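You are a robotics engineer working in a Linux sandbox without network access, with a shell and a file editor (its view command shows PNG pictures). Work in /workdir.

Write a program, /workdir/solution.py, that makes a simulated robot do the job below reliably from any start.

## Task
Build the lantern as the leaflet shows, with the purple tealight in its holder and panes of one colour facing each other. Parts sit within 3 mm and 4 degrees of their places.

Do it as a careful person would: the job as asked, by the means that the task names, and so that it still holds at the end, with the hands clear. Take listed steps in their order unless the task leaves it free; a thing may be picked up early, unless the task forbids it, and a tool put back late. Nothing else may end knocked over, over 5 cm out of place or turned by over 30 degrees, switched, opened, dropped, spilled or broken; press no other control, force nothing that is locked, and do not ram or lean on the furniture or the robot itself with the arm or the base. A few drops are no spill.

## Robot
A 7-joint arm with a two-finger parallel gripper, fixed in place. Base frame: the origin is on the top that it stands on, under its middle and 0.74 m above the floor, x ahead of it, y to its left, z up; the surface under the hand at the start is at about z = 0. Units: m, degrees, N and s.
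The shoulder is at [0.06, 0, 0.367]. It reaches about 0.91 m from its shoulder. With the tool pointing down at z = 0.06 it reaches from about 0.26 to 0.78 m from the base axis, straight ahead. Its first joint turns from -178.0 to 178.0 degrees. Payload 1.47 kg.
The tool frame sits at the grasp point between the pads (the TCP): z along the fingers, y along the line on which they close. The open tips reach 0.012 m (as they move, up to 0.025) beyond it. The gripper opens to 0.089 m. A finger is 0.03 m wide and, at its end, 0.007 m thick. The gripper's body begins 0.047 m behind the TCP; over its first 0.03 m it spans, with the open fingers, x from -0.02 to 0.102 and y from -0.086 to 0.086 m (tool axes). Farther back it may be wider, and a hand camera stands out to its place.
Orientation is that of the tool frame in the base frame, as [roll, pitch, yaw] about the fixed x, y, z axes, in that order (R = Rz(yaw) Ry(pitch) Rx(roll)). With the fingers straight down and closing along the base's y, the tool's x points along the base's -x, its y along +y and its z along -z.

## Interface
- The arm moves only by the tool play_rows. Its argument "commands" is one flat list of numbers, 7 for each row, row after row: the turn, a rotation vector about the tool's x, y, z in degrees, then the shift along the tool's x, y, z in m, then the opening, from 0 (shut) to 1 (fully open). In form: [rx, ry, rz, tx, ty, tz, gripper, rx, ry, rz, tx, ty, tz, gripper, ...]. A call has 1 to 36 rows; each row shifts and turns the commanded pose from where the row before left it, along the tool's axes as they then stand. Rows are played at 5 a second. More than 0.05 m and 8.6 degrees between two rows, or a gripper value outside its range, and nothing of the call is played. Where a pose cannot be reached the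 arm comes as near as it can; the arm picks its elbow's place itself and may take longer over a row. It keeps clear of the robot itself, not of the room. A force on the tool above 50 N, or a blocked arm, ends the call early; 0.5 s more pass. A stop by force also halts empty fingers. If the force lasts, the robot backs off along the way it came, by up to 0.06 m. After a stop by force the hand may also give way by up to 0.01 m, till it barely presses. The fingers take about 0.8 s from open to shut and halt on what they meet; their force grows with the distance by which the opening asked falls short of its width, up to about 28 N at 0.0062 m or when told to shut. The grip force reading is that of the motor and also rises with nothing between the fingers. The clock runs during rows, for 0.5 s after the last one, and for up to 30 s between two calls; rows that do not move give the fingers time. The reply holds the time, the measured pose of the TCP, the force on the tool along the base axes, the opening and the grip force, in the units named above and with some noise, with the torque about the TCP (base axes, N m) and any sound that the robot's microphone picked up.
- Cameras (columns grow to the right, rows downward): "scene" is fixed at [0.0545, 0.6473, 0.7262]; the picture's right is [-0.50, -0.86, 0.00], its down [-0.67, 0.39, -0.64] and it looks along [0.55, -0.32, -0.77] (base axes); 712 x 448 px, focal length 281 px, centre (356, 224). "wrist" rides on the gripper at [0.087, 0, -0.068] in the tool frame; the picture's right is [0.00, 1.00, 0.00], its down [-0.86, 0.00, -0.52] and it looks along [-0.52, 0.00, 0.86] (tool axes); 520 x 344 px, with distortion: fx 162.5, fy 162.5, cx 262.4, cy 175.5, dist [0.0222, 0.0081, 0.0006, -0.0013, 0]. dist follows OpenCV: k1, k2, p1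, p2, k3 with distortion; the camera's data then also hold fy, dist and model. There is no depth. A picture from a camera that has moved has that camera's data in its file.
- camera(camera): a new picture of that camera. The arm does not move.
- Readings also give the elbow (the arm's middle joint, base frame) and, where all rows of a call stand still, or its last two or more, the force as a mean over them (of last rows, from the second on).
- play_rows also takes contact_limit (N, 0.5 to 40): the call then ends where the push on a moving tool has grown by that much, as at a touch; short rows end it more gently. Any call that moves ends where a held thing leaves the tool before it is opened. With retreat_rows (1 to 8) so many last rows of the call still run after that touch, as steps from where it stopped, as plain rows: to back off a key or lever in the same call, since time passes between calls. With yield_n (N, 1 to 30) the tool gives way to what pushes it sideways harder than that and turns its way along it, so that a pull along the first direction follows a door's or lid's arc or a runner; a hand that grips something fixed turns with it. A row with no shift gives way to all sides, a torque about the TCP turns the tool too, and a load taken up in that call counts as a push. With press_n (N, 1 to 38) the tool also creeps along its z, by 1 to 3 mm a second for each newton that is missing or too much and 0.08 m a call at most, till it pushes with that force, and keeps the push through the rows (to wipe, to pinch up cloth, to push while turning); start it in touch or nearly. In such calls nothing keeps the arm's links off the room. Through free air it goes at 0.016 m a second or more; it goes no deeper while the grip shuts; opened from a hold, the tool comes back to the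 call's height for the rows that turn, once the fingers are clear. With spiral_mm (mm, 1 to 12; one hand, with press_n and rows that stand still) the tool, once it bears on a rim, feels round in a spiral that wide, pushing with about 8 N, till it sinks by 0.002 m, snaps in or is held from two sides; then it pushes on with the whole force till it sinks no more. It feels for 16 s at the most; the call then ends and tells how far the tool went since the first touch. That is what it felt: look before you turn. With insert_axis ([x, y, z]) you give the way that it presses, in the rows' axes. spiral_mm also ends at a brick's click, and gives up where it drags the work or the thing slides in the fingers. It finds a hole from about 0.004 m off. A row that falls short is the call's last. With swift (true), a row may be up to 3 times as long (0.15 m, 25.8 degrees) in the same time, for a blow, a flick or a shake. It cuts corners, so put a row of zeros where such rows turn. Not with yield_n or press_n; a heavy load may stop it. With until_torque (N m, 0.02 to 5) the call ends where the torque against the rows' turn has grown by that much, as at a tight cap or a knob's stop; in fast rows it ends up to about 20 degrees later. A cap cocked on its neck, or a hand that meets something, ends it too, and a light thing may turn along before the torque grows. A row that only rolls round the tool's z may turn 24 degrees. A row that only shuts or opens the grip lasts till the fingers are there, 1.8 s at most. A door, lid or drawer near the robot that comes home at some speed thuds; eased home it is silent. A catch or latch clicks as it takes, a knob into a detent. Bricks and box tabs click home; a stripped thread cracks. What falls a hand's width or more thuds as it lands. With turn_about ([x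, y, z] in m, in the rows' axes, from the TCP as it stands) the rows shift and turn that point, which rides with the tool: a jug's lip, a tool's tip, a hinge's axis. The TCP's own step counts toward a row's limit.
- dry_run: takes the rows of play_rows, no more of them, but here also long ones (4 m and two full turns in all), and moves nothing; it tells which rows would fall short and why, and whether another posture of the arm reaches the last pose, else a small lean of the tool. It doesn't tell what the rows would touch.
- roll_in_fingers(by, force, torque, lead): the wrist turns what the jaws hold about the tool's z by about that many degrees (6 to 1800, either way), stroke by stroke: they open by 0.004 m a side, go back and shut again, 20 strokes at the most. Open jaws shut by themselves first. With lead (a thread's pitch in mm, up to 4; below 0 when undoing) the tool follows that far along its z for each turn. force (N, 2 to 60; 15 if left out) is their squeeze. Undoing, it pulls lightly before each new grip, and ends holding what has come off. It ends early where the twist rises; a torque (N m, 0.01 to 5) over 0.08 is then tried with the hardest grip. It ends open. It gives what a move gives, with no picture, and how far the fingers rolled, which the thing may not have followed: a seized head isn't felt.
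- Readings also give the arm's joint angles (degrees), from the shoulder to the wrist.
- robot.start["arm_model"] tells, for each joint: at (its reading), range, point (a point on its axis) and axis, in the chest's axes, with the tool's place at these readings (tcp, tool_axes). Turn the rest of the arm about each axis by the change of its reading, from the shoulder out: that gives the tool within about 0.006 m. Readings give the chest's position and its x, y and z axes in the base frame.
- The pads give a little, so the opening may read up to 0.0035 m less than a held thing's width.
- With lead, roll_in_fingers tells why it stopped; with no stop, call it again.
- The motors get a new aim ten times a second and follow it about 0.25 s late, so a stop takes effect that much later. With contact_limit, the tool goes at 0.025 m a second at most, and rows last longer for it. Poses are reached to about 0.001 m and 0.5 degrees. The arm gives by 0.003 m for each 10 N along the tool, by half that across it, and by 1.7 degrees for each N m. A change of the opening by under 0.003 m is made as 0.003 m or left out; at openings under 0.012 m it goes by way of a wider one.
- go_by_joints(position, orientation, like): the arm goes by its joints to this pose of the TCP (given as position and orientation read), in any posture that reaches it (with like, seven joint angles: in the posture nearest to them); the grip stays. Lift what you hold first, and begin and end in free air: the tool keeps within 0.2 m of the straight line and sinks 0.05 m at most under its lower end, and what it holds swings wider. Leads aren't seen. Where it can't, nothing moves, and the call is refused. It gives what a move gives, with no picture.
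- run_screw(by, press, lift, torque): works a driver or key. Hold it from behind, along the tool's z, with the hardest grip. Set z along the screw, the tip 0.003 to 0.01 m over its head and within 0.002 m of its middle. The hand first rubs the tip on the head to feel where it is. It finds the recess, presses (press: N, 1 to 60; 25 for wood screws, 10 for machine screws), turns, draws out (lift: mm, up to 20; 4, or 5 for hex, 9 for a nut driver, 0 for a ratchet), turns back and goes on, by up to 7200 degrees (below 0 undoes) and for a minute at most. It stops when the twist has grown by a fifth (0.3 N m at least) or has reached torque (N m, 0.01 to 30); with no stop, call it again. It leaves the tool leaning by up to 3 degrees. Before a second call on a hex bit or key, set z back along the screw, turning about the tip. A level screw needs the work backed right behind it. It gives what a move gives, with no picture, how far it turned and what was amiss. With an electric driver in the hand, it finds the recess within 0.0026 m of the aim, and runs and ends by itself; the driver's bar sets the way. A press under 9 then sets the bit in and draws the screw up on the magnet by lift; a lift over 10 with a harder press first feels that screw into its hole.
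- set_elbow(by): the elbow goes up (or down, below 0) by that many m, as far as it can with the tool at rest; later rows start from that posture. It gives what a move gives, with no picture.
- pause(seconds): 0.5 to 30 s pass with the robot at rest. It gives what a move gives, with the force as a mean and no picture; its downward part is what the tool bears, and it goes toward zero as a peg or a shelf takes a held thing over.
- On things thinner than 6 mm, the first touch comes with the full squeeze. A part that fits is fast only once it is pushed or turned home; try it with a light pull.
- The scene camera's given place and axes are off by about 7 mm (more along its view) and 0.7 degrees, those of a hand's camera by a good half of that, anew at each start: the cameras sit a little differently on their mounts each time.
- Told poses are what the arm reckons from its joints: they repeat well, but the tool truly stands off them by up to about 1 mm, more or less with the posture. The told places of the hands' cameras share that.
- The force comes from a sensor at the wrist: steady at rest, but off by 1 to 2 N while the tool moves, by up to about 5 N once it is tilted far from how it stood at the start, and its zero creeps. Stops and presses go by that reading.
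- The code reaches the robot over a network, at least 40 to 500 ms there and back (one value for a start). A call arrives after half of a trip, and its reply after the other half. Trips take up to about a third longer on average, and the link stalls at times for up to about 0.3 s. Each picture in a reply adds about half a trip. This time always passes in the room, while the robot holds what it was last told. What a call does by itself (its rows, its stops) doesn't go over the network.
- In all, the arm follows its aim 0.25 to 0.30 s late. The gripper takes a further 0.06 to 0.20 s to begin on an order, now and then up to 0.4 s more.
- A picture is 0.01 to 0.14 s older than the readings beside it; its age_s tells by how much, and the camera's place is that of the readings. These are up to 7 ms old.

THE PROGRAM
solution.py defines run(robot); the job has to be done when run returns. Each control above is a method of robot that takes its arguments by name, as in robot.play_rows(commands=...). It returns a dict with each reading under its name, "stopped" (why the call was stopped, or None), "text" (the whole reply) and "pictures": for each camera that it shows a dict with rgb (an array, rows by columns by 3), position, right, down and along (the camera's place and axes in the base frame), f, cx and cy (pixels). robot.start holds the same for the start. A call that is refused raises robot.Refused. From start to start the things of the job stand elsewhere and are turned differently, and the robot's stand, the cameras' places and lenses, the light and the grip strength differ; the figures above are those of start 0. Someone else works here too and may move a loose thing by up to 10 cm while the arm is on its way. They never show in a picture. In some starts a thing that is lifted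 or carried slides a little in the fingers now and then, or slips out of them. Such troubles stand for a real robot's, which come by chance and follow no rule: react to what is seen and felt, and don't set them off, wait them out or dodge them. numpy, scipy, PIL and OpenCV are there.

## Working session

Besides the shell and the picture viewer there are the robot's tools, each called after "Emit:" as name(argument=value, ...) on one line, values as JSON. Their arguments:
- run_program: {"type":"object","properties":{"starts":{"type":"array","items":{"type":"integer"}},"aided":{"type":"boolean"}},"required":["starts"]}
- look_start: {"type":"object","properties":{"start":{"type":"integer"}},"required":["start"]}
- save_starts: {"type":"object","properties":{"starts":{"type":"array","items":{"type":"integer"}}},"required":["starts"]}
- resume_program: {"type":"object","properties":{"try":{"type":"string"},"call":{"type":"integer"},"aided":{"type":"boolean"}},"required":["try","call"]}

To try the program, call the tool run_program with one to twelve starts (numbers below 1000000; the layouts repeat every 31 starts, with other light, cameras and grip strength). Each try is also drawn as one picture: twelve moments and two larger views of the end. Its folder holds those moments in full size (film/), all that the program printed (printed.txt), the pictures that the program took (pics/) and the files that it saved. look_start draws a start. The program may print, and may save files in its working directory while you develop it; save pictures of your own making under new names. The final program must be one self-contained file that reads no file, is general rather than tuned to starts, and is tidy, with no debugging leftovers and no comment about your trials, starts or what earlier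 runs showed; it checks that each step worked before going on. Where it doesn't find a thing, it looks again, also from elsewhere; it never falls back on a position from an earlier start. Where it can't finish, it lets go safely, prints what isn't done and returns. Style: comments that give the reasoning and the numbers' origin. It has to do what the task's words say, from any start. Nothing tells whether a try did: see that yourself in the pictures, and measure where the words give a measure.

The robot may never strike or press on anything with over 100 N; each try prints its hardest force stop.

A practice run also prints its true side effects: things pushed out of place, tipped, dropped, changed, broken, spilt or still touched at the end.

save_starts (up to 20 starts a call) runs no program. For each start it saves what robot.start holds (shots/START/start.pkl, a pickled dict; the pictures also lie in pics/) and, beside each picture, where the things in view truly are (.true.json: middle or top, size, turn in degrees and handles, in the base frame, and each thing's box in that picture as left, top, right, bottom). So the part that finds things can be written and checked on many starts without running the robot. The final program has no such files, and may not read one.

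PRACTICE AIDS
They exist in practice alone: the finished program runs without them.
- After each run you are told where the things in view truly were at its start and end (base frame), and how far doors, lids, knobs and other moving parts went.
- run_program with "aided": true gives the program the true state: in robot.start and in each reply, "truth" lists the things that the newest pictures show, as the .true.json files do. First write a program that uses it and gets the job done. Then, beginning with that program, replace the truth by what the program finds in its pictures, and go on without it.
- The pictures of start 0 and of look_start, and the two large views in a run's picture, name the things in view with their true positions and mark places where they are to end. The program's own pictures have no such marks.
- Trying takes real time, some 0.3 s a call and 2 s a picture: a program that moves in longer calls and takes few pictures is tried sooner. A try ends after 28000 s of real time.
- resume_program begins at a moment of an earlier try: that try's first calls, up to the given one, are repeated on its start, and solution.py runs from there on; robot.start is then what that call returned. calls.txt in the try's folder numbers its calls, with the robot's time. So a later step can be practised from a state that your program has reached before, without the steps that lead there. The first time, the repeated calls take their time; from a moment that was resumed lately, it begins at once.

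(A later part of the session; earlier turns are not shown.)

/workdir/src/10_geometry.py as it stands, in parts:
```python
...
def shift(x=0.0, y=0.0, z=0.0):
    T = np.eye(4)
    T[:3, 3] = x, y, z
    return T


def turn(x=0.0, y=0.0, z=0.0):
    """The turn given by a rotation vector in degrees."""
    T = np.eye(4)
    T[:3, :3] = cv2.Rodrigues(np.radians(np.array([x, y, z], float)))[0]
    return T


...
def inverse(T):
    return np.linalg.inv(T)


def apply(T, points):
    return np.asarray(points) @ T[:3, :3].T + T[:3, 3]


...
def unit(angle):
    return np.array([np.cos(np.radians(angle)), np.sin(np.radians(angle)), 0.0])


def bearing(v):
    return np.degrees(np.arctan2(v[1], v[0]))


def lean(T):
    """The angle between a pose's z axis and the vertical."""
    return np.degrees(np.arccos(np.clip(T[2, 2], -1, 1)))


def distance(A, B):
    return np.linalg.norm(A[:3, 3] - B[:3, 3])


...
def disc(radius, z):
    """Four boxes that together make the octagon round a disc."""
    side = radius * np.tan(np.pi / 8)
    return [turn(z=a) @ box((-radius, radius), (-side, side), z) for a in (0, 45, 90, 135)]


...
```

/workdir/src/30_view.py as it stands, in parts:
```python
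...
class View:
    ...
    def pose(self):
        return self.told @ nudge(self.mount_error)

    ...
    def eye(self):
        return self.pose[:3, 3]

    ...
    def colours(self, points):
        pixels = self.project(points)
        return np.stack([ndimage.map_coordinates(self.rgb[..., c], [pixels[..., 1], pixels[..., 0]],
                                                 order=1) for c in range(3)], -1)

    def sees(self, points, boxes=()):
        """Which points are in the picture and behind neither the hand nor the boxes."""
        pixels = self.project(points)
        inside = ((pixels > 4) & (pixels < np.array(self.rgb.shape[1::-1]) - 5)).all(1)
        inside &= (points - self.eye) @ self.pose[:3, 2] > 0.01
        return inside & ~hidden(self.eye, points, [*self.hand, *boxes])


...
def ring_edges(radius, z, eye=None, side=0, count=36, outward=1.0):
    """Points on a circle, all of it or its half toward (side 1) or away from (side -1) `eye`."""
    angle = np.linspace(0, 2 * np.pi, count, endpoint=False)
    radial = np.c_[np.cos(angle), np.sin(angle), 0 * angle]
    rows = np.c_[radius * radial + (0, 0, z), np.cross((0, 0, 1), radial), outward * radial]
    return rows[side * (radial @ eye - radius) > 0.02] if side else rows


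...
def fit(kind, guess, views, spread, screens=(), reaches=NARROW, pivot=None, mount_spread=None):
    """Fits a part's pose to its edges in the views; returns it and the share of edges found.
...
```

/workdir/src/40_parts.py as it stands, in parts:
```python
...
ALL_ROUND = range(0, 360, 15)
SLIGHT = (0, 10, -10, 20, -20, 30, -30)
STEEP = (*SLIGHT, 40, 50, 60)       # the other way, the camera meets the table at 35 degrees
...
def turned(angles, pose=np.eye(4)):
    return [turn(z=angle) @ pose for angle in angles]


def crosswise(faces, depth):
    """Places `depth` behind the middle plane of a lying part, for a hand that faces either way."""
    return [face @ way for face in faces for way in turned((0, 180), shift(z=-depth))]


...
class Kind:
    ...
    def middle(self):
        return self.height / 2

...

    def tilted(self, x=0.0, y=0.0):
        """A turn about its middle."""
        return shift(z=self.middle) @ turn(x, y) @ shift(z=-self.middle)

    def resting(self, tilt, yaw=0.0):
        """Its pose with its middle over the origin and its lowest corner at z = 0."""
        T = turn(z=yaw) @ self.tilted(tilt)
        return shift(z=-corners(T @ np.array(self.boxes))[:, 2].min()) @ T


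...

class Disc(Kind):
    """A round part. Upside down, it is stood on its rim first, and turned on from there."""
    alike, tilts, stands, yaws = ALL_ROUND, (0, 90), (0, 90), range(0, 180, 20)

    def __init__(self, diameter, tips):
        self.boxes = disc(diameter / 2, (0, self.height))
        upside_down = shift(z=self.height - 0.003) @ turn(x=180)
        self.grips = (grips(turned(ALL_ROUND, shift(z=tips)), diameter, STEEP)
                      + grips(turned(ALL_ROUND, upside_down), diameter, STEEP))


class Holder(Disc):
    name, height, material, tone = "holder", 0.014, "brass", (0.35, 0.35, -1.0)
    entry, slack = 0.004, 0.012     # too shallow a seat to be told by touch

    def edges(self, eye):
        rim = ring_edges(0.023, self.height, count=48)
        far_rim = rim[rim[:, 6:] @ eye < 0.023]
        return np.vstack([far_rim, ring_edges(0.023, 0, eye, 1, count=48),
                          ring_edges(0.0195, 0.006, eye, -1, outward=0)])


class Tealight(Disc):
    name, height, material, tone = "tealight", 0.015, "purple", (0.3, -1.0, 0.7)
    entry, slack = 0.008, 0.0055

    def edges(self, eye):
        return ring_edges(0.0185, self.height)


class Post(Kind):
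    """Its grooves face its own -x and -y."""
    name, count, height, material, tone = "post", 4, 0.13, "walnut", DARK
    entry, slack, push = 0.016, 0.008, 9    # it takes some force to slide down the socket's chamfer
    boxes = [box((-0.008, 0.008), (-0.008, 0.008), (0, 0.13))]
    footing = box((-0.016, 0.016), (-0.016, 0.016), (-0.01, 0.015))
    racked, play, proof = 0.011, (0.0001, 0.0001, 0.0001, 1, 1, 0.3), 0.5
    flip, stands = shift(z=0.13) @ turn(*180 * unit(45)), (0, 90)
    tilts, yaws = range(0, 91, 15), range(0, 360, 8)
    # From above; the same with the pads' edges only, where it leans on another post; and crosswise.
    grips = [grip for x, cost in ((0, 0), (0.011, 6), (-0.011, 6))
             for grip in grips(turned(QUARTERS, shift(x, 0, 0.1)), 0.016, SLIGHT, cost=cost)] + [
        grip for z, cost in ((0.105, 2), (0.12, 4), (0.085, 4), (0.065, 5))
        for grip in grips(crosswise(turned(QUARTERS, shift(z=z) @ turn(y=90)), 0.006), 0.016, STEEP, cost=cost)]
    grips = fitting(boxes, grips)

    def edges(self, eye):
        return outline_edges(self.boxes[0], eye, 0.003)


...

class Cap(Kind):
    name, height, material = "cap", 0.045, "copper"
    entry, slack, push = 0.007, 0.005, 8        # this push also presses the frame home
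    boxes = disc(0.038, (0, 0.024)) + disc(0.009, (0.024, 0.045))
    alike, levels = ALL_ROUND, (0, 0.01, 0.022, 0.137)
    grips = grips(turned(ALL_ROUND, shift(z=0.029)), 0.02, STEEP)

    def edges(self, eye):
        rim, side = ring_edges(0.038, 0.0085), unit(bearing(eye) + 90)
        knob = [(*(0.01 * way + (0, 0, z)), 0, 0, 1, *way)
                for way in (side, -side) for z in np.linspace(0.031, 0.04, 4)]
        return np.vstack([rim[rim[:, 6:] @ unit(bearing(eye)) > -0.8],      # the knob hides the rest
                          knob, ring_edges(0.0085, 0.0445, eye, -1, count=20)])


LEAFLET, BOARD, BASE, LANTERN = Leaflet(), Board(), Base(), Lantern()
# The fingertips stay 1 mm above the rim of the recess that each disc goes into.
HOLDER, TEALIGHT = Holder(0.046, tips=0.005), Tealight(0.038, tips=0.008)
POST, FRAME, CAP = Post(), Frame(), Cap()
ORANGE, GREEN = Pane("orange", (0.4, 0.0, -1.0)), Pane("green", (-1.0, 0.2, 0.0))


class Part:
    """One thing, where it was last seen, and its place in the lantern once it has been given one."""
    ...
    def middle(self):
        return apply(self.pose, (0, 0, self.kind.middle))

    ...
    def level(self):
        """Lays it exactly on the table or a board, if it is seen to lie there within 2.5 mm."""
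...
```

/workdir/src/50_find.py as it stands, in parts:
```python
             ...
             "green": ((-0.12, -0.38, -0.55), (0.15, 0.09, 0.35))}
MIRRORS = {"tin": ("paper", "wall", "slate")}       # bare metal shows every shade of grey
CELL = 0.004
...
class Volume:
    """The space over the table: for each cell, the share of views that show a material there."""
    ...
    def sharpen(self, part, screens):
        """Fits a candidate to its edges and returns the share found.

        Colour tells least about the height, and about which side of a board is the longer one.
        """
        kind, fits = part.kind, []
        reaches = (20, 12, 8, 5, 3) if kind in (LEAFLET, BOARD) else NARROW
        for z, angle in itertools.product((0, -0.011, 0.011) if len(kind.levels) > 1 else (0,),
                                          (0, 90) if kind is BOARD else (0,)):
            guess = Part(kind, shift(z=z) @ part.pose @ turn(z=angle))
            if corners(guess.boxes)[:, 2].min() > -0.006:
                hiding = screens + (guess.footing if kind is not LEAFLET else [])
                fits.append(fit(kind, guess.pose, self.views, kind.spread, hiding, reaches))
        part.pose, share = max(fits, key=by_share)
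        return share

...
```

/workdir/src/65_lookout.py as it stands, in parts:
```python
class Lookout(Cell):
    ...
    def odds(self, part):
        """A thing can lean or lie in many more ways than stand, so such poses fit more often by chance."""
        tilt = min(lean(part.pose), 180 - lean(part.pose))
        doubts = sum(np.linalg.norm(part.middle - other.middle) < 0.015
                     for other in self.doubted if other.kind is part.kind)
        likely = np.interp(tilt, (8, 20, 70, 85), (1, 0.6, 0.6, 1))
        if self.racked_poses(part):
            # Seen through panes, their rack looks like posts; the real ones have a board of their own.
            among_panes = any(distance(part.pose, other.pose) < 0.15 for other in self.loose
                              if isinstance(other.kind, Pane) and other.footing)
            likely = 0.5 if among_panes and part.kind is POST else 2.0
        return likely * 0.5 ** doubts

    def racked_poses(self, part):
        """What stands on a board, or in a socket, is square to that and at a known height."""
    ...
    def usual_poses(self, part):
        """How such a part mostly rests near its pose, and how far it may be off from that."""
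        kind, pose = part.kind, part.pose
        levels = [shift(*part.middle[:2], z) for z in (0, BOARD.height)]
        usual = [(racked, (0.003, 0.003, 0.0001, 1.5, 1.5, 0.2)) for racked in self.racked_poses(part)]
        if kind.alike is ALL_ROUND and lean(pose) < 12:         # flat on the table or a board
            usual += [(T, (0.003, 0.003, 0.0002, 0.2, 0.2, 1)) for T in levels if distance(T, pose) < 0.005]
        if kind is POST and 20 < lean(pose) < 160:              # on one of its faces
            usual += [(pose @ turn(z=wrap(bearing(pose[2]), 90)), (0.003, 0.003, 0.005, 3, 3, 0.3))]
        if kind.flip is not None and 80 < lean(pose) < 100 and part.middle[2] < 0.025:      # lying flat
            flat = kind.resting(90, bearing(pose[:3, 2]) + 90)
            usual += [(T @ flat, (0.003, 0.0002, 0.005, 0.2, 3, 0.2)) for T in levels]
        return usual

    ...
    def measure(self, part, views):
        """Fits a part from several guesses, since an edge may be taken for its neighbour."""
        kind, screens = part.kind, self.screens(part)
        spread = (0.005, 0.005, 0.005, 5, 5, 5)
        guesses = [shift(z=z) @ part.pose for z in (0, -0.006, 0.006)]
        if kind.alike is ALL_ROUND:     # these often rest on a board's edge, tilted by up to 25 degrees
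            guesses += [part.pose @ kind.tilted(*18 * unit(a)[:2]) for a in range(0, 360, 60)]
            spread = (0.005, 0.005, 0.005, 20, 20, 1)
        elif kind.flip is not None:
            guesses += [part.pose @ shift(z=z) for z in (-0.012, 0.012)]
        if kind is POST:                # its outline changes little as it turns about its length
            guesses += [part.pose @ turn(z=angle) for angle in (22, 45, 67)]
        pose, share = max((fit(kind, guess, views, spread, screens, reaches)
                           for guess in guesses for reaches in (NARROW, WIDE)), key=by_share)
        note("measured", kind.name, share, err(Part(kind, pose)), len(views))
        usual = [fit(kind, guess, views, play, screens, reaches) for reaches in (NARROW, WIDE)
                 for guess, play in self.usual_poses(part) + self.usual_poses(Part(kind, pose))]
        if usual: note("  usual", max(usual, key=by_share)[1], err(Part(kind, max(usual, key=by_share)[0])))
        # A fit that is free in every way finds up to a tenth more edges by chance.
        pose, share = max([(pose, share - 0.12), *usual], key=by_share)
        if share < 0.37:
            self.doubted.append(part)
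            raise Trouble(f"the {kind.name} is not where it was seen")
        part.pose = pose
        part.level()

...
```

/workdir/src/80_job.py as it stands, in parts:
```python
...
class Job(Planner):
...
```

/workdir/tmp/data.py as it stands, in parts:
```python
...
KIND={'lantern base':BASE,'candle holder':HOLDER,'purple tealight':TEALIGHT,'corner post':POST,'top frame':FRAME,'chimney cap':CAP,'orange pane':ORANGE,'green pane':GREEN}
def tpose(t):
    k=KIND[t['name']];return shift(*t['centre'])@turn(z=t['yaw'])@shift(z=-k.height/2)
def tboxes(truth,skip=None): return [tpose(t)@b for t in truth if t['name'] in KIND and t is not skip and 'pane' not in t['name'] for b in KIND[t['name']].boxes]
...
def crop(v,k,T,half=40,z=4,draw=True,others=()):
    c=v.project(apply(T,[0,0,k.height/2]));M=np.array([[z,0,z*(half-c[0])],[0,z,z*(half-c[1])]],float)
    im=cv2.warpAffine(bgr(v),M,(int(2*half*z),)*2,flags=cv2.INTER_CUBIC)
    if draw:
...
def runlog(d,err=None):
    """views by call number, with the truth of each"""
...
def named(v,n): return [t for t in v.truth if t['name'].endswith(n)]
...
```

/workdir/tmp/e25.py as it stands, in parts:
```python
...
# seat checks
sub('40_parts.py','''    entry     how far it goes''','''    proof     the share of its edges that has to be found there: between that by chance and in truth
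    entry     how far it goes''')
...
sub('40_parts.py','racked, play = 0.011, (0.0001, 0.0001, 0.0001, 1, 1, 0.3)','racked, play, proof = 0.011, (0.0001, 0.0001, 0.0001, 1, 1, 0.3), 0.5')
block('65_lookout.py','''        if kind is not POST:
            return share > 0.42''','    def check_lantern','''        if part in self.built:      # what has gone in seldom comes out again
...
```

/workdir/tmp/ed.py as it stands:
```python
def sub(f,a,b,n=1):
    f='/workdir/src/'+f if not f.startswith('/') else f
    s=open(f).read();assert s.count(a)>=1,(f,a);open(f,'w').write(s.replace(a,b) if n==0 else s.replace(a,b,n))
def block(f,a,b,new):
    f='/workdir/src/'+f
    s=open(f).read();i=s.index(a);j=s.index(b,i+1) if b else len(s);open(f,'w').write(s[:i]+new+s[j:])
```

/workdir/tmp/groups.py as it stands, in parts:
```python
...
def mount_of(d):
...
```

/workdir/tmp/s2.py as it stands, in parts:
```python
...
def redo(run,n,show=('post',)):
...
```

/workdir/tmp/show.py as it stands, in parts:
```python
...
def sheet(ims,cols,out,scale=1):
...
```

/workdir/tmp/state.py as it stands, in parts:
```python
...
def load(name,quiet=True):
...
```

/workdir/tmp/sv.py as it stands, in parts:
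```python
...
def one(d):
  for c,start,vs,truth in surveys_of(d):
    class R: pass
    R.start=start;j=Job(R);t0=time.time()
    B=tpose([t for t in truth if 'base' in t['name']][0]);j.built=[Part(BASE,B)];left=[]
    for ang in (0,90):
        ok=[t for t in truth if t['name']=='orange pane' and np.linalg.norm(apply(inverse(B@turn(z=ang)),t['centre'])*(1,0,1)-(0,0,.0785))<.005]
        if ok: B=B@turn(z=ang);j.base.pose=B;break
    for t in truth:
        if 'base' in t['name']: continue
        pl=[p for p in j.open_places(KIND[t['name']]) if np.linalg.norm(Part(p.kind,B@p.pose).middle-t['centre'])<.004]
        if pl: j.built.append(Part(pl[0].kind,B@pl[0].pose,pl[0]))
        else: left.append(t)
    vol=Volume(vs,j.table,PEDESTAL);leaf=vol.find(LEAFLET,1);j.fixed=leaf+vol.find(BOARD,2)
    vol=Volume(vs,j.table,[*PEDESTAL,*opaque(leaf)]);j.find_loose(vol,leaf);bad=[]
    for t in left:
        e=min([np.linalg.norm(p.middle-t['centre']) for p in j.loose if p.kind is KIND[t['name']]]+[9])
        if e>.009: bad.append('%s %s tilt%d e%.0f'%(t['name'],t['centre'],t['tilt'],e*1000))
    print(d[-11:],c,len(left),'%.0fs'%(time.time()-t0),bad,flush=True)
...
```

```bash
cd /workdir/tmp && for s in 72 77 37; do echo == $s; grep -v 'found [cptogf][aorei]\w\w* [0-9p]\|found fixed\|found base\|calibr\|plans 0\|found top\|Traceback\|^ \|^$' ../runs/027_start$s/notes.txt | cut -c1-110 | head -48; done
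```

```text
== 72
22 found holder 0.30728385 <-1 -1 1 L15/15>
37 measured holder 0.80 <-1 -1 1 L15/15> 3
37   plans 30 6.40
37   plans 30 8.87
37 pick holder tool lean 14.65 in part 30.00 at target 60.00 drop 0.00
41   expect [-0.1 -0.5 -0.6] 0.86
43   gripped 45.50 [-0.1 0.2 -0.5] [0.2 0.0 -0.2] [-0.1 -0.4 0.2 0.4 -0.1 0.0]
62   try 0 0 height 1.36 [0.3 0.4 0.5]
64 FLIPPED holder 90
79 looked holder
91 measured holder 0.72 <-1 0 0 L91/90> 3
91   plans 384 8.46
91 pick holder tool lean 28.89 in part 120.00 at target 60.00 drop 0.00
97   expect [0.1 0.1 0.3] 0.24
97 SETBACK the holder has been moved
115 found holder 0.36520147 <-1 0 -1 L91/90>
135 measured holder 0.69 <0 0 0 L91/90> 3
135   plans 30 7.15
135   plans 18 10.33
135 pick holder tool lean 30.00 in part 120.00 at target 30.00 drop 0.00
141   expect [0.1 0.3 0.8] 0.23
141 SETBACK the holder has been moved
159 found holder 0.32170737 <-1 0 -1 L91/90>
176 measured tealight 1.00 <-1 1 0 L26/24> 3
176   plans 5 10.37
176   plans 10 10.76
176   plans 30 10.13
176   plans 10 12.10
176 pick tealight tool lean 38.83 in part 60.00 at target 30.00 drop 0.00
183   expect [0.5 0.7 -0.8] 1.00
186   gripped 36.40 [-0.1 -0.3 0.0] [-0.1 0.0 0.2] [0.1 -0.1 0.4 0.2 0.1 0.0]
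210   try 0 0 height -0.38 [-0.2 -0.2 0.1]
212 FLIPPED tealight 90
226 looked tealight
238 measured tealight 0.19 <-1 3 -5 L87/90> 3
238 the tealight is not where it was seen
238   plans 16 12.20
238 pick tealight tool lean 30.00 in part 120.00 at target 60.00 drop 0.00
244   expect [0.0 0.0 0.0] 0.00
244 SETBACK the tealight has been moved
266 found holder 0.3344038 <-1 0 0 L91/90>
275 File "solution.py", line 2013, in tilt_to
<run_path>.Trouble: the tealight has been moved
During handling of the above exception, another exception occurred:
<run_path>.Trouble: one tealight was not found
275 cpu 189.19
== 77
21 found holder 0.26550078 <1 -1 1 L2/0>
42 measured holder 0.82 <0 -1 1 L2/0> 3
42   usual 0.75 <0 -1 0 L0/0>
42   plans 87 10.52
42   plans 36 9.66
42 pick holder tool lean 60.00 in part 60.00 at target 30.00 drop 0.00
47 refused [113.6 51.3 -51.9 101.9 -78.9 10.3 134.1]
51   expect [0.4 0.5 0.1] 0.80
54   gripped 45.60 [0.5 0.2 -0.3] [0.0 0.0 0.1] [0.0 -0.3 -0.1 0.2 -0.2 0.3]
58 refused [112.3 50.0 -45.2 98.7 -69.5 20.8 110.6]
60 refused [111.0 48.7 -38.5 95.4 -60.2 31.3 87.1]
72   try 0 0 height 0.70 [0.3 0.1 -0.5]
74 FLIPPED holder 90
87 looked holder
99 measured holder 0.58 <0 -1 -1 L92/90> 3
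99   plans 424 8.97
99 pick holder tool lean 27.97 in part 120.00 at target 60.00 drop 0.00
105   expect [-0.3 0.1 1.3] 0.15
105 SETBACK the holder has been moved
127 found holder 0.33521262 <0 0 1 L92/90>
149 measured holder 0.47 <-5 4 -5 L90/90> 3
149 SETBACK the holder is not where it was seen
169 found holder 0.32190526 <-1 1 -1 L91/90>
189 measured tealight 0.99 <0 -1 -1 L0/0> 3
189   usual 0.99 <0 -1 -1 L0/0>
189   plans 35 8.55
189   plans 35 8.58
189   plans 10 11.46
189 pick tealight tool lean 60.00 in part 60.00 at target 30.00 drop 0.00
196   expect [-0.1 -0.1 -1.0] 1.00
199   gripped 37.20 [-0.1 -0.1 0.4] [-0.0 0.0 -0.0] [0.0 -0.1 0.0 0.0 0.1 0.1]
222   try 0 0 height 0.04 [1.0 0.2 0.1]
224 FLIPPED tealight 90
233 looked tealight
239 measured tealight 0.31 <-4 1 -5 L93/90> 3
239 the tealight is not where it was seen
239   plans 80 11.46
239 pick tealight tool lean 30.00 in part 120.00 at target 60.00 drop 0.00
245   expect [0.0 0.0 0.0] 0.00
245 SETBACK the tealight has been moved
267 found holder 0.3021738 <-1 0 0 L93/90>
283 measured tealight 0.25 <-1 0 -1 L94/90> 3
283 SETBACK the tealight is not where it was seen
303 found holder 0.29799497 <0 0 0 L92/90>
326 measured cap 0.85 <0 0 -1 L0/0> 3
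326   usual 0.84 <0 0 -1 L0/0>
326 pick cap tool lean 30.00 in part 30.00 at target 30.00 drop 0
331   expect [1.1 -0.3 -0.5] 0.93
== 37
24 found holder 0.18525687 <1 0 0 L16/16>
44 measured holder 0.77 <0 -1 1 L18/16> 3
44   plans 64 10.07
44   plans 33 10.36
44 pick holder tool lean 45.38 in part 60.00 at target 30.00 drop 0.00
50   expect [-0.9 -0.2 -0.3] 0.94
57   gripped 46.00 [0.6 0.2 -0.3] [0.1 -0.0 -0.2] [0.2 0.3 0.1 -0.4 0.0 -0.1]
73   try 0 0 height 0.39 [0.0 0.2 0.6]
75 FLIPPED holder 90
88 looked holder
100 measured holder 0.61 <0 0 1 L92/90> 3
100   plans 264 9.53
100 pick holder tool lean 28.10 in part 120.00 at target 60.00 drop 0.00
106   expect [-0.5 -0.7 -0.5] 0.27
106 SETBACK the holder has been moved
129 found holder 0.37039447 <-1 2 0 L92/90>
150 measured holder 0.45 <-2 6 -4 L88/90> 3
150 SETBACK the holder is not where it was seen
172 found holder 0.3587104 <-1 2 0 L92/90>
191 measured tealight 0.93 <1 1 0 L1/0> 3
191   usual 0.89 <1 1 0 L0/0>
191   plans 15 9.08
191   plans 9 10.64
191 pick tealight tool lean 60.00 in part 60.00 at target 30.00 drop 0.00
198   expect [-0.4 -0.7 -1.1] 0.97
202   gripped 36.40 [0.3 -0.1 0.2] [-0.2 0.3 0.1] [0.0 0.0 0.0 0.0 0.0 0.0]
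221   try 0 0 height -0.38 [-0.5 0.4 0.9]
223 FLIPPED tealight 90
234 looked tealight
242 measured tealight 0.41 <0 -1 1 L92/90> 3
242 the tealight is not where it was seen
242   plans 72 10.64
242   plans 96 10.23
242 pick tealight tool lean 30.00 in part 120.00 at target 60.00 drop 0.00
248   expect [0.0 0.0 -0.0] 0.00
248 SETBACK the tealight has been moved
271 found holder 0.36193112 <-1 1 0 L92/90>
280 File "solution.py", line 2013, in tilt_to
<run_path>.Trouble: the tealight has been moved
During handling of the above exception, another exception occurred:
<run_path>.Trouble: one tealight was not found
280 cpu 204.91
```

```bash
cd /workdir/tmp && cat > t2.py <<'E'
from groups import *
ims=[]
for s in (72,77,37):
    d='/workdir/runs/027_start%d'%s;V,e,L=runlog(d,mount_of(d))
    for l in open(d+'/notes.txt'):
        if ' looked' in l:
            n=int(l.split()[0]);nm=l.split()[2];ks=[k for k in V if k<=n][-3:]
            t=[t for k in ks for t in named(V[k],nm)][0];print(s,ks,nm,t['centre'],t['tilt'],t['yaw'])
            for k in ks: ims.append(crop(V[k],TEALIGHT,shift(*t['centre'])@shift(z=-.007),36 if nm!='cap' else 54,3 if nm!='cap' else 2,False))
sheet(ims,6,'/workdir/tmp/o.png')
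E
python t2.py
```

```text
72 [71, 75, 79] holder [0.407, 0.334, 0.023] 90 -46.0
72 [218, 222, 226] tealight [0.344, 0.194, 0.019] 90 -180.0
77 [79, 83, 87] holder [0.039, 0.521, 0.023] 90 -135.0
77 [229, 231, 233] tealight [0.087, 0.375, 0.019] 90 -90.0
77 [356, 358, 361] cap [0.348, 0.275, 0.046] 130 17.0
37 [80, 84, 88] holder [0.402, 0.342, 0.023] 90 180.0
37 [228, 231, 234] tealight [0.394, 0.478, 0.018] 90 -135.0
```

View /workdir/tmp/o.png

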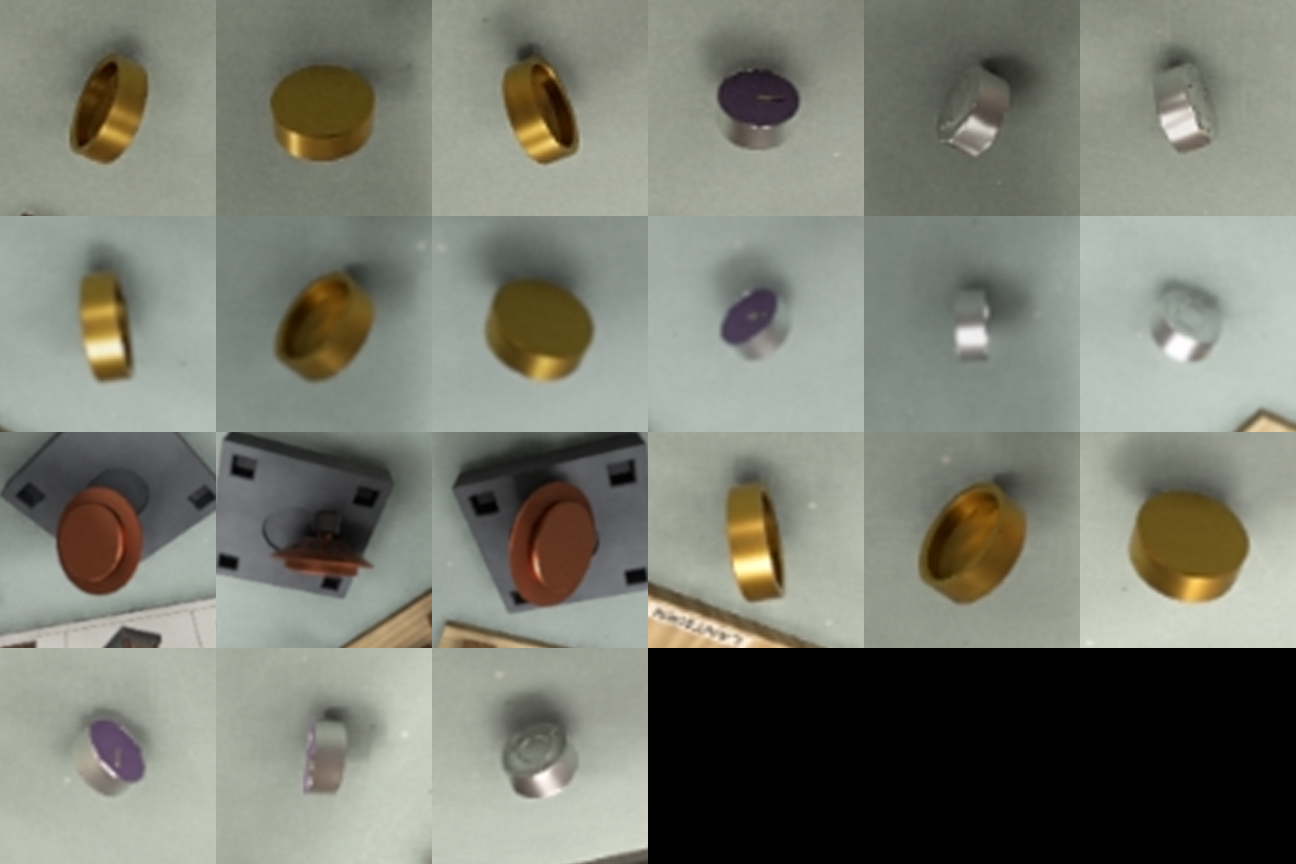

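```bash
cd /workdir/tmp && cat groups.py | head -30; python - <<'E'
from ed import *
block('40_parts.py','class Disc(Kind)','class Post(Kind)','''class Disc(Kind):
    """A round part. Upside down, it is stood on its rim first, and turned on from there."""
    alike, tilts, stands, yaws = ALL_ROUND, (0, 90), (0, 90), range(0, 180, 20)

    def __init__(self, diameter, tips):
        self.radius = diameter / 2
        self.boxes = disc(self.radius, (0, self.height))
        upside_down = shift(z=self.height - 0.003) @ turn(x=180)
        self.grips = (grips(turned(ALL_ROUND, shift(z=tips)), diameter, STEEP)
                      + grips(turned(ALL_ROUND, upside_down), diameter, STEEP))

    def edges(self, eye):
        """Its outline: the far half of the end that shows, and the near half of one that doesn't."""
        rows = []
        for z, out in (0, -1), (self.height, 1):
            side = -1 if out * (eye[2] - z) > 0 else 1
            rows.append(ring_edges(self.radius, z, eye, side, count=48) + np.r_[np.zeros(8), out])
        return np.vstack(rows)

    def righted(self, pose, views, screens):
        face = np.vstack([ring_edges(radius, self.height, count=16)[:, :3] for radius in (0.008, 0.016)])

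        def votes(T):
            facing = [view for view in views if steepness(apply(inverse(T), view.eye)) > 0.4]
            return sum(np.clip(self.like_top(view.colours(apply(T, face)) + 6), -1, 1)
                       for view in facing if view.sees(apply(T, face), screens).all())

        return max(pose, pose @ self.tilted(180), key=votes)


class Holder(Disc):
    name, height, material, tone = "holder", 0.014, "brass", (0.35, 0.35, -1.0)
    entry, slack = 0.004, 0.012     # too shallow a seat to be told by touch

    def edges(self, eye):
        floor = ring_edges(0.0195, 0.006, eye, -1, outward=0)
        return np.vstack([super().edges(eye), floor]) if steepness(eye) > 0.5 else super().edges(eye)

    def like_top(self, colours):
        return np.ptp(np.log(colours[:, 1])) / 0.2 - 1


class Tealight(Disc):
    name, height, material, tone = "tealight", 0.015, "purple", (0.3, -1.0, 0.7)
    entry, slack, tilts = 0.008, 0.0055, (0, 90, 180)

    def colour(self, tilt):
        return "purple" if tilt < 45 else "tin"

    def edges(self, eye):
        """The wax if it shows. The tin is a mirror, so it may be lighter or darker than the table."""
        if steepness(eye) > 0.3:
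            return ring_edges(0.0185, self.height)
        if steepness(eye) < -0.3:
            return ring_edges(0.0185, 0, outward=0)
        return super().edges(eye) * np.r_[np.ones(6), np.zeros(3)]

    def like_top(self, colours):
        return np.median(np.log(colours[:, 2] / colours[:, 1])) / 0.18 - 1


''')
sub('40_parts.py','''    def tilted(self''','''    def righted(self, pose, views, screens):
        """The pose, turned over if it has the same outline that way and the views show it so."""
        return pose

    def tilted(self''')
sub('10_geometry.py','def distance(','''def steepness(v):
    """The sine of a direction's angle over the xy plane."""
    return v[2] / np.linalg.norm(v)


def distance(''')
block('40_parts.py','class Cap(Kind)','LEAFLET, BOARD','''class Cap(Kind):
    """Taken by its knob. Fallen onto that, it is taken by its rim and tipped back onto its plug."""
    name, height, material = "cap", 0.045, "copper"
    entry, slack, push = 0.007, 0.005, 8        # this push also presses the frame home
    boxes = disc(0.038, (0, 0.012)) + disc(0.026, (0.012, 0.024)) + disc(0.009, (0.024, 0.045))
    alike, levels = ALL_ROUND, (0, 0.01, 0.022, 0.137)
    tilts, yaws, stands = (0, 130), range(0, 360, 20), (0, 40, 60)
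    grips = grips(turned(ALL_ROUND, shift(z=0.029)), 0.02, STEEP) + grips(
        crosswise(turned(ALL_ROUND, shift(z=0.008) @ turn(y=90)), 0.006), 0.076, SLIGHT, cost=8)

    def edges(self, eye):
        if eye[2] < 0:
            return np.vstack([ring_edges(0.038, 0.007), ring_edges(0.0265, 0)])
        rim, side = ring_edges(0.038, 0.0085), unit(bearing(eye) + 90)
        knob = [(*(0.01 * way + (0, 0, z)), 0, 0, 1, *way)
                for way in (side, -side) for z in np.linspace(0.031, 0.04, 4)]
        behind = -0.8 if steepness(eye) > 0.45 else 0.0       # the knob or the dome hides the rest
        return np.vstack([rim[rim[:, 6:] @ unit(bearing(eye)) > behind],
                          knob, ring_edges(0.0085, 0.0445, eye, -1, count=20)])


''')
sub('50_find.py','''MIRRORS = {"tin": ("paper", "wall", "slate")}       # bare metal shows every shade of grey''','''MIRRORS = {"tin": ("paper", "wall", "slate", "purple")}     # it shows every shade of grey, and the wax''')
sub('50_find.py','''        kind, fits = part.kind, []
        reaches''','''        kind, fits = part.kind, []
        part.pose = kind.righted(part.pose, self.views, screens)
        reaches''')
sub('65_lookout.py','''        spread = (0.005, 0.005, 0.005, 5, 5, 5)
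''','''        part.pose, spread = kind.righted(part.pose, views, screens), (0.005, 0.005, 0.005, 5, 5, 5)
''')
E
cat > t3.py <<'E'
from groups import *
face=lambda k:np.vstack([ring_edges(r,k.height,count=16)[:,:3] for r in (.008,.016)])
for d in sorted(glob.glob('/workdir/runs/02[567]_*')):
    if not os.path.exists(d+'/log.00'): continue
    V,e,L=runlog(d,mount_of(d));del L
    for nm,kind in (('holder',HOLDER),('tealight',TEALIGHT)):
        near,far=[],[]
        for k,v in V.items():
            for t in named(v,nm):
                if t['tilt']<4 and t['centre'][2]<.02:
                    T=tpose(t);eye=apply(inverse(T),v.eye)
                    if steepness(eye)>.4 and v.sees(apply(T,face(kind)),tboxes(v.truth,t)).all():
                        (near if np.linalg.norm(eye)<.3 else far).append(kind.like_top(v.colours(apply(T,face(kind)))+6))
        print(d[-11:],nm,np.sort(near)[:5],np.sort(far)[:6],end=' ')
    print()
E
python t3.py
```

```text
from data import *
import re
def mount_of(d):
    m=[l for l in open(d+'/notes.txt') if ' calibrated ' in l][:2][-1]
    v=[float(x) for x in re.findall(r'-?\d+\.\d+',m)[:6]]
    return np.r_[np.array(v[:3])/1000,v[3:]]
def lantern_groups(d):
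    """view sets after which the lantern was measured, with the true state"""
    V,e,L=runlog(d,mount_of(d));out=[];keys=sorted(V)
    calls=sorted({int(l.split()[0]) for l in open(d+'/notes.txt') if 'lantern moved' in l})
    for c in calls:
        ks=[k for k in keys if c-13<=k<=c]
        bt=[t for k in ks for t in V[k].truth if t['name']=='lantern base']
        if not bt: continue
        B=tpose(bt[-1]);mid=apply(B,(0,0,.06))
        ks=[k for k in ks if V[k].hand is not None and np.linalg.norm(V[k].project(mid)-(262,175))<150 and np.linalg.norm(V[k].eye-mid)<.36 and L[k-1][2]['finger_gap']>.08]
        if len(ks)<2 or ks[-1]!=c: continue
        truth={}
        for k in ks:
            for t in V[k].truth:
                if t['name'] in KIND: truth[(t['name'],tuple(np.round(t['centre'],2)))]=t
        out.append((c,[V[k] for k in ks],B,list(truth.values())))
    return out
if __name__=='__main__':
    G=[]
    for d in sorted(glob.glob('/workdir/runs/'+sys.argv[1]+'_*')):
        G+=[(d[-7:],*g) for g in lantern_groups(d)]
    for g in G:
        for v in g[2]: v.rgb=v.rgb.astype(np.uint8); v.__class__=object.__class__ if 0 else v.__class__
    pickle.dump([(n,c,[v.__dict__ for v in vs],B,t) for n,c,vs,B,t in G],open('/workdir/tmp/groups_%s.pkl'%sys.argv[1],'wb'));print(len(G))
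025_start32 holder [2.86 3.92 6.32 9.4 ] [0.69 2.29 4.46 4.96 7.11] 025_start32 tealight [0.69 0.71 0.72 0.76 0.82] [0.18 0.33 0.47 0.48 0.5  0.51] 
025_start37 holder [] [] 025_start37 tealight [0.65 0.69 0.73 0.79 0.83] [0.07 0.3  0.3  0.39 0.4  0.47] 
025_start40 holder [] [] 025_start40 tealight [0.49 0.59 0.96 0.97 0.99] [0.34 0.47 0.49 0.5  0.6  0.63] 
025_start41 holder [] [] 025_start41 tealight [] [] 
025_start64 holder [4.53 5.65 6.59 9.68] [1.61 2.23 2.43 3.23 4.01 4.28] 025_start64 tealight [] [] 
025_start70 holder [3.22 3.4  4.59 4.62 6.48] [1.04 1.25 1.29 1.29 1.58 5.  ] 025_start70 tealight [0.77 0.83 0.89 0.93 1.02] [0.22 0.25 0.3  0.32 0.43 0.55] 
025_start71 holder [] [] 025_start71 tealight [0.34 0.54 0.82 1.01 1.01] [0.34 0.42 0.44 0.58 0.61 0.66] 
025_start72 holder [] [] 025_start72 tealight [] [] 
025_start77 holder [3.92 4.91 5.91 6.81] [0.96 3.13 3.28 7.05] 025_start77 tealight [0.63 0.72 0.73 0.77 0.86] [0.03 0.15 0.28 0.45 0.53 0.85] 
026_start41 holder [6.02] [] 026_start41 tealight [] [] 
026_start64 holder [2.16 3.69 4.76 5.28 5.33] [1.53 1.67 1.74 2.52 2.61 2.78] 026_start64 tealight [] [] 
026_start70 holder [2.26 3.65 3.79 3.8  4.67] [1.07 1.16 1.33 1.98 2.01 4.67] 026_start70 tealight [0.66 0.76 0.83 0.89 0.95] [0.26 0.29 0.29 0.35 0.37 0.42] 
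027_start37 holder [] [] 027_start37 tealight [0.47 0.67 0.76 0.77 0.83] [0.08 0.11 0.18 0.23 0.25 0.29] 
027_start72 holder [] [] 027_start72 tealight [] [] 
027_start77 holder [0.67 3.87 4.51 5.74] [0.95 3.02 3.12 6.39] 027_start77 tealight [0.54 0.66 0.67 0.7  0.73] [0.03 0.07 0.09 0.18 0.21 0.25] 
```

```bash
cd /workdir/tmp && python - <<'E'
from ed import *
sub('40_parts.py','/ 0.18 - 1','/ 0.13 - 1');sub('40_parts.py','/ 0.2 - 1','/ 0.3 - 1')
E
echo "380 found base" >> ../runs/027_start77/notes.txt; sed -i 's/if e>.009: bad.append/got=min([p for p in j.loose if p.kind is KIND[t["name"]]],key=lambda p:np.linalg.norm(p.middle-t["centre"]),default=None)\n        if got and got.kind.flip is None and (abs(lean(got.pose)-t["tilt"])>30 or t["tilt"]>45): bad.append("%s L%.0f\/%d r%.2f"%(t["name"],lean(got.pose),t["tilt"],got.rating))\n        if e>.009: bad.append/' sv.py
cat > t4.py <<'E'
from groups import *
G=Volume.__init__.__globals__;G.update(note=lambda *a:print(*[round(x,2) if isinstance(x,float) else x for x in a],end=' '),err=lambda p:'')
rng=np.random.default_rng(0)
for s in (72,77,37):
    d='/workdir/runs/027_start%d'%s;V,e,L=runlog(d,mount_of(d))
    class R: start=L[0][2]
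    j=Job(R);j.built=[Part(BASE,shift(2,2))]
    for l in open(d+'/notes.txt'):
        if ' looked' in l or ' measured' in l:
            n=int(l.split()[0]);nm=l.split()[2];ks=[k for k in V if k<=n][-3:];vs=[V[k] for k in ks]
            t=[t for k in ks for t in named(V[k],nm)][0];kind=KIND[t['name']];best=[]
            for yaw in range(0,360,20):
                T=shift(*t['centre'])@turn(z=yaw)@turn(x=t['tilt'])@shift(z=-kind.middle)
                if np.allclose(kind.righted(T,vs,[]),T): best.append(fit(kind,T,vs,(.003,.003,.003,8,8,1)))
            T=max(best,key=by_share)[0];p=Part(kind,shift(*rng.normal(0,.003,3))@T@kind.tilted(*rng.normal(0,6,2))@(kind.tilted(180) if kind is not CAP else np.eye(4)))
            try: j.measure(p,vs)
            except Trouble as x: print('TROUBLE',end=' ')
            ev=[]
            if kind is not CAP:
                face=np.vstack([ring_edges(r,kind.height,count=16)[:,:3] for r in (.008,.016)])
                ev=[np.array([kind.like_top(v.colours(apply(U,face))+6) for v in vs if steepness(apply(inverse(U),v.eye))>.4]) for U in (T,T@kind.tilted(180))]
            print(s,n,(p.middle-t['centre'])*1000,'%.0f/%d'%(lean(p.pose),t['tilt']),'%.2f'%(p.pose[:3,2]@T[:3,2]),*ev)
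E
export OMP_NUM_THREADS=1; python t4.py & timeout 560 python sv.py 027_start77; wait
```

```text
measured holder 0.82  3 72 37 [-0.97 -0.65  0.97] 16/15 1.00 [5.12 3.99 3.03] []
measured holder 0.99  3 72 79 [-0.84 -0.05  0.  ] 90/90 1.00 [] [-0.43]
measured holder 0.98  3 72 91 [-0.91 -0.01  0.  ] 90/90 1.00 [] [-0.28]
measured holder 0.98  3 72 135 [-0.64 -0.06  0.  ] 90/90 1.00 [] [-0.34]
measured tealight 1.0  3 72 176 [-0.64  0.53 -0.38] 26/24 1.00 [0.67 1.33 1.15] []
measured tealight 0.73  3 72 226 [-0.47 -0.5   0.  ] 90/90 1.00 [0.79] [-1.77]
measured tealight 0.67  3 72 238 [-0.82 -0.8   0.  ] 90/90 1.00 [0.74] []
measured holder 0.84  3   usual 0.74  77 42 [-0.17 -0.85  0.  ] 0/0 1.00 [2.69 5.62 2.5 ] []
measured holder 0.63  3 77 87 [-0.13 -0.04  0.  ] 90/90 -1.00 [2.78] [-0.31]
measured holder 0.66  3 77 99 [ 0.07 -0.09  0.  ] 90/90 -1.00 [3.26] [-0.21]
measured holder 0.72  3 77 149 [0.27 0.24 0.  ] 90/90 1.00 [2.76] [-0.34]
measured tealight 0.96  3   usual 0.94  77 189 [ 0.36 -0.64 -0.5 ] 0/0 1.00 [1.49 1.52 1.27] []
measured tealight 0.65  3 77 233 [-1.59 -0.77  0.  ] 90/90 1.00 [0.71] [-1.38]
measured tealight 0.71  3 77 239 [-1.27  1.56  0.  ] 90/90 1.00 [0.92] [-1.39]
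measured tealight 0.69  3 77 283 [-0.73 -1.04  0.  ] 90/90 1.00 [0.85] [-1.37]
measured cap 0.91  3   usual 0.85  77 326 [ 0.04 -0.26 -0.5 ] 0/0 1.00
measured cap 0.79  3 77 361 [-0.3  -0.92  0.33] 133/130 1.00
measured holder 0.8  3 37 44 [-0.03 -0.37  1.01] 18/16 1.00 [3.45 3.34 3.54] []
measured holder 0.85  3 37 88 [-0.53  0.36  0.  ] 90/90 1.00 [3.06] [-0.28]
measured holder 0.88  3 37 100 [-0.38  0.42  0.  ] 90/90 1.00 [3.12] [-0.38]
measured holder 0.89  3 37 150 [-0.17  0.63  0.  ] 90/90 1.00 [3.14] [-0.3]
measured tealight 0.96  3   usual 0.89  37 191 [ 0.54  0.68 -0.5 ] 0/0 1.00 [1.57 1.43 1.53] []
measured tealight 0.8  3 37 234 [-0.46 -0.16  1.  ] 90/90 1.00 [0.76] [-1.69]
measured tealight 0.77  3 37 242 [-0.59 -0.32  3.23] 94/90 1.00 [0.8] [-1.71]
027_start77 21 12 47s []
027_start77 127 12 45s ['candle holder L89/90 r0.49', 'chimney cap [0.227, 0.658, 0.032] tilt0 e10']
027_start77 267 12 44s ['candle holder L89/90 r0.51', 'purple tealight L86/90 r0.33']
027_start77 380 12 46s ['candle holder L89/90 r0.52', 'purple tealight L87/90 r0.31', 'chimney cap L131/130 r0.34']
```

```bash
cd /workdir/tmp && python - <<'E'
from ed import *
sub('40_parts.py','''        return np.ptp(np.log(colours[:, 1])) / 0.3 - 1''','''        """The underside is even to about 20 %; the hollow has shades twice as dark as others."""
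        return np.log2(np.ptp(np.log(colours[:, 1])) / 0.35 + 1e-3)''')
sub('40_parts.py','''        return np.median(np.log(colours[:, 2]''','''        """The wax has about 30 % more blue than green, the tin none."""
        return np.median(np.log(colours[:, 2]''')
sub('40_parts.py','view.eye)) > 0.4]','view.eye)) > 0.3]')
sub('65_lookout.py','''        part.pose = pose
        part.level()''','''        part.pose = kind.righted(pose, views, screens)
        part.level()''')
sub('65_lookout.py','''        if self.racked_poses(part):
            # Seen''','''        if part.kind.flip is None and lean(part.pose) > 45:
            likely = 0.4
        if self.racked_poses(part):
            # Seen''')
E
export OMP_NUM_THREADS=1; cat > t5.py <<'E'
from s2 import *
for n in (30,60):
    j,V,err=redo('023_start41',n,('tealight',))
p=[p for p in j.loose if p.kind is TEALIGHT][0]
Job.__init__.__globals__.update(note=print)
for ks in ((64,66,68),(68,70,72),(64,68,72)):
    q=Part(TEALIGHT,p.pose);j.measure(q,[V[k] for k in ks]);print(err(q))
E
python t5.py; (python sv.py $(ls sv_0[12][09]*.pkl | sed 's/sv_//; s/.pkl//') 027_start72 027_start37 025_start32 025_start40 025_start41 025_start64 > sv.out 2>&1 &)
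```

```text
found tealight 0.4133623 [552.45 136.65   6.4 ] L175
46s
found tealight 0.42260948 [551.87 136.87   6.82] L166
48s
measured tealight 0.8032786885245902 [552.75 135.15   4.28] L152 3
[552.75 135.15  15.24] L152
measured tealight 0.8023255813953488 [552.91 136.67   7.66] L176 3
[552.91 136.67   7.5 ] L180
measured tealight 0.8243243243243243 [553.2  135.59   4.63] L157 3
[553.2  135.59  14.  ] L157
```

```bash
cd /workdir/tmp && python - <<'E'
from ed import *
sub('65_lookout.py','''        if kind.alike is ALL_ROUND and lean(pose) < 12:         # flat on the table or a board
            usual += [(T, (0.003, 0.003, 0.0002, 0.2, 0.2, 1)) for T in levels if distance(T, pose) < 0.005]
''','''        if kind.alike is ALL_ROUND and not 12 < lean(pose) < 150:       # flat on the table or a board
            flat = kind.resting(180 * (lean(pose) > 90))
            usual += [(T @ flat, (0.003, 0.003, 0.0002, 0.2, 0.2, 1)) for T in levels
                      if abs(T[2, 3] + kind.middle - part.middle[2]) < 0.005]
''')
E
cat > t6.py <<'E'
from state import *
j=load('023_start41_30');V,e,L=runlog('/workdir/runs/023_start41',j.mount_error)
T=shift(.5529,.1366,0)@TEALIGHT.resting(180);vs=[V[k] for k in (64,66,68,70,72)]
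for r,out,tone in [(r,o,t) for r in (.017,.018,.0185,.019) for o,t in ((0,None),(1,(1,1,1)),(1,(1,-.7,1)),(1,(1,-1.6,1)))]:
    TEALIGHT.edges=lambda eye:ring_edges(r,0,outward=out);TEALIGHT.tone=tone
    a=fit(TEALIGHT,T,vs,(.003,.003,.0002,.2,.2,1));o=[]
    for ks in ((0,1,2),(2,3,4),(0,2,4)):
        b=max((fit(TEALIGHT,T@TEALIGHT.tilted(*18*unit(x)[:2]),[vs[k] for k in ks],(.005,.005,.005,20,20,1)) for x in range(0,360,60)),key=by_share);o.append('%.2f L%.0f'%(b[1],lean(b[0])))
    print(r,tone,'%.2f'%a[1],a[0][:2,3]*1000,o)
E
OMP_NUM_THREADS=1 python t6.py
```

```text
0.017 None 0.78 [555.04 136.37] ['0.82 L176', '0.87 L179', '0.76 L170']
0.017 (1, 1, 1) 0.52 [554.67 136.22] ['0.76 L175', '0.73 L175', '0.74 L176']
0.017 (1, -0.7, 1) 0.53 [554.7  136.26] ['0.75 L175', '0.74 L175', '0.74 L176']
0.017 (1, -1.6, 1) 0.52 [555.04 136.34] ['0.76 L175', '0.69 L175', '0.74 L176']
0.018 None 0.82 [554.21 137.25] ['0.79 L170', '0.85 L176', '0.71 L160']
0.018 (1, 1, 1) 0.75 [554.21 137.39] ['0.70 L171', '0.71 L179', '0.80 L178']
0.018 (1, -0.7, 1) 0.76 [554.2  137.39] ['0.71 L171', '0.71 L180', '0.80 L178']
0.018 (1, -1.6, 1) 0.72 [554.16 137.38] ['0.70 L171', '0.68 L180', '0.76 L179']
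0.0185 None 0.73 [554.12 137.08] ['0.73 L167', '0.73 L162', '0.75 L156']
0.0185 (1, 1, 1) 0.69 [554.31 137.19] ['0.61 L159', '0.63 L177', '0.65 L177']
0.0185 (1, -0.7, 1) 0.69 [554.28 137.18] ['0.63 L169', '0.63 L177', '0.65 L177']
0.0185 (1, -1.6, 1) 0.63 [554.03 137.24] ['0.60 L168', '0.58 L178', '0.64 L177']
0.019 None 0.58 [553.87 136.64] ['0.73 L165', '0.75 L162', '0.75 L157']
0.019 (1, 1, 1) 0.46 [554.17 136.72] ['0.59 L159', '0.56 L176', '0.56 L160']
0.019 (1, -0.7, 1) 0.47 [554.14 136.72] ['0.57 L157', '0.56 L176', '0.52 L173']
0.019 (1, -1.6, 1) 0.40 [553.31 137.21] ['0.55 L158', '0.49 L176', '0.56 L174']
```

```bash
cd /workdir/tmp && sed -i 's/ring_edges(0.0185, 0, outward=0)/ring_edges(0.0178, 0, outward=0)/' ../src/40_parts.py; cat mkresume.py; for s in 31 34; do grep -n 'SETBACK\|DROP\| pick ' ../runs/022_start$s/notes.txt | tail -11 | cut -c1-100; done; sleep 500; cat sv.out | grep -v '\[\]'; wc -l sv.out
```

```text
"""writes resume.py: a dev stub that takes up a half built lantern"""
import pickle,re,sys
CASES=eval(sys.argv[1])     # (try, call, [built places as xy of true parts or counts])
out={}
for run,call,base,built in CASES:
    t=float([l for l in open('/workdir/runs/%s/calls.txt'%run) if l.split()[0]==str(call)][0].split()[1])
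    cal=[l for l in open('/workdir/runs/%s/notes.txt'%run) if 'calibrated' in l][-1]
    a=[float(x) for x in re.findall(r'-?\d+\.\d',cal)[:6]]
    s=pickle.load(open('/workdir/shots/%d/start.pkl'%(int(run.split('start')[1])%31),'rb'))
    import json,numpy as np
    out[t]=dict(mount=[x/1000 for x in a[:3]]+a[3:],model=json.loads(json.dumps(s['arm_model'],default=lambda o:np.asarray(o).tolist())),base=base,built=built)
open('/workdir/tmp/resume.py','w').write('RESUME=%r\n'%out+'''
_init=Job.__init__
def init(self,robot):
    c=RESUME[min(RESUME,key=lambda t:abs(t-robot.start['t']))]
    s=dict(robot.start);note('start keys',list(s).count('arm_model'));s.setdefault('arm_model',c['model'])
    s['pictures']={k:robot.camera(camera=k)['pictures'][k] for k in ('scene','wrist')};robot.start=s
    _init(self,robot);self.mount_error[:]=c['mount'];self.arm.opening=min(1,self.arm.gap/FULL_GAP)
    x,y,a=c['base'];self.built=[Part(BASE,shift(x,y)@turn(z=a))]
    for i in c['built']:
        pl=self.places[i] if isinstance(i,int) else min(self.places,key=lambda p:np.linalg.norm((self.base.pose@p.pose)[:2,3]-i))
        self.built.append(Part(pl.kind,self.base.pose@pl.pose,pl))
Job.__init__=init
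Arm.stand_up=lambda self:None
''')
176:536 pick orange pane tool lean 1.72 in part 0.00 at target 0.05 drop 0.00
193:580 pick orange pane tool lean 1.88 in part 0.00 at target 0.05 drop 0.00
210:627 pick green pane tool lean 2.23 in part 0.00 at target 0.06 drop 0.00
215:651 DROPPED at 0.20 [338.2 -192.9 308.8]
216:651 SETBACK the arm stopped on its way (dropped on purpose)
236:705 pick green pane tool lean 1.74 in part 0.00 at target 0.01 drop 0.00
388:866 SETBACK there is no way to bring a green pane to its place
572:982 SETBACK there is no way to bring a green pane to its place
584:1013 SETBACK there is no room to look at the green pane
596:1042 SETBACK there is no room to look at the green pane
608:1068 SETBACK there is no room to look at the green pane
209:601 pick orange pane tool lean 1.99 in part 0.00 at target 0.02 drop 0.00
225:643 pick orange pane tool lean 19.82 in part 70.00 at target 69.98 drop 0.07
228:662 DROPPED at 0.67 [397.6 -77.2 314.8]
229:662 SETBACK the arm stopped on its way (dropped on purpose)
250:714 pick green pane tool lean 1.67 in part 0.00 at target 0.03 drop 0.00
270:767 pick green pane tool lean 1.92 in part 0.00 at target 0.03 drop 0.00
291:812 SETBACK there is no way to bring a orange pane to its place
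310:852 SETBACK there is no way to bring a orange pane to its place
329:892 SETBACK there is no way to bring a orange pane to its place
355:960 SETBACK there is no way to bring a orange pane to its place
374:1000 SETBACK there is no way to bring a orange pane to its place
019_start15 24 12 48s ['chimney cap [0.227, 0.658, 0.032] tilt0 e18']
019_start15 731 2 9s ['chimney cap [0.227, 0.658, 0.032] tilt0 e18']
020_start10 607 3 19s ['chimney cap [0.69, 0.318, 0.032] tilt0 e10']
020_start14 21 12 45s ['corner post [0.75, 0.2, 0.076] tilt0 e54']
29 sv.out
```

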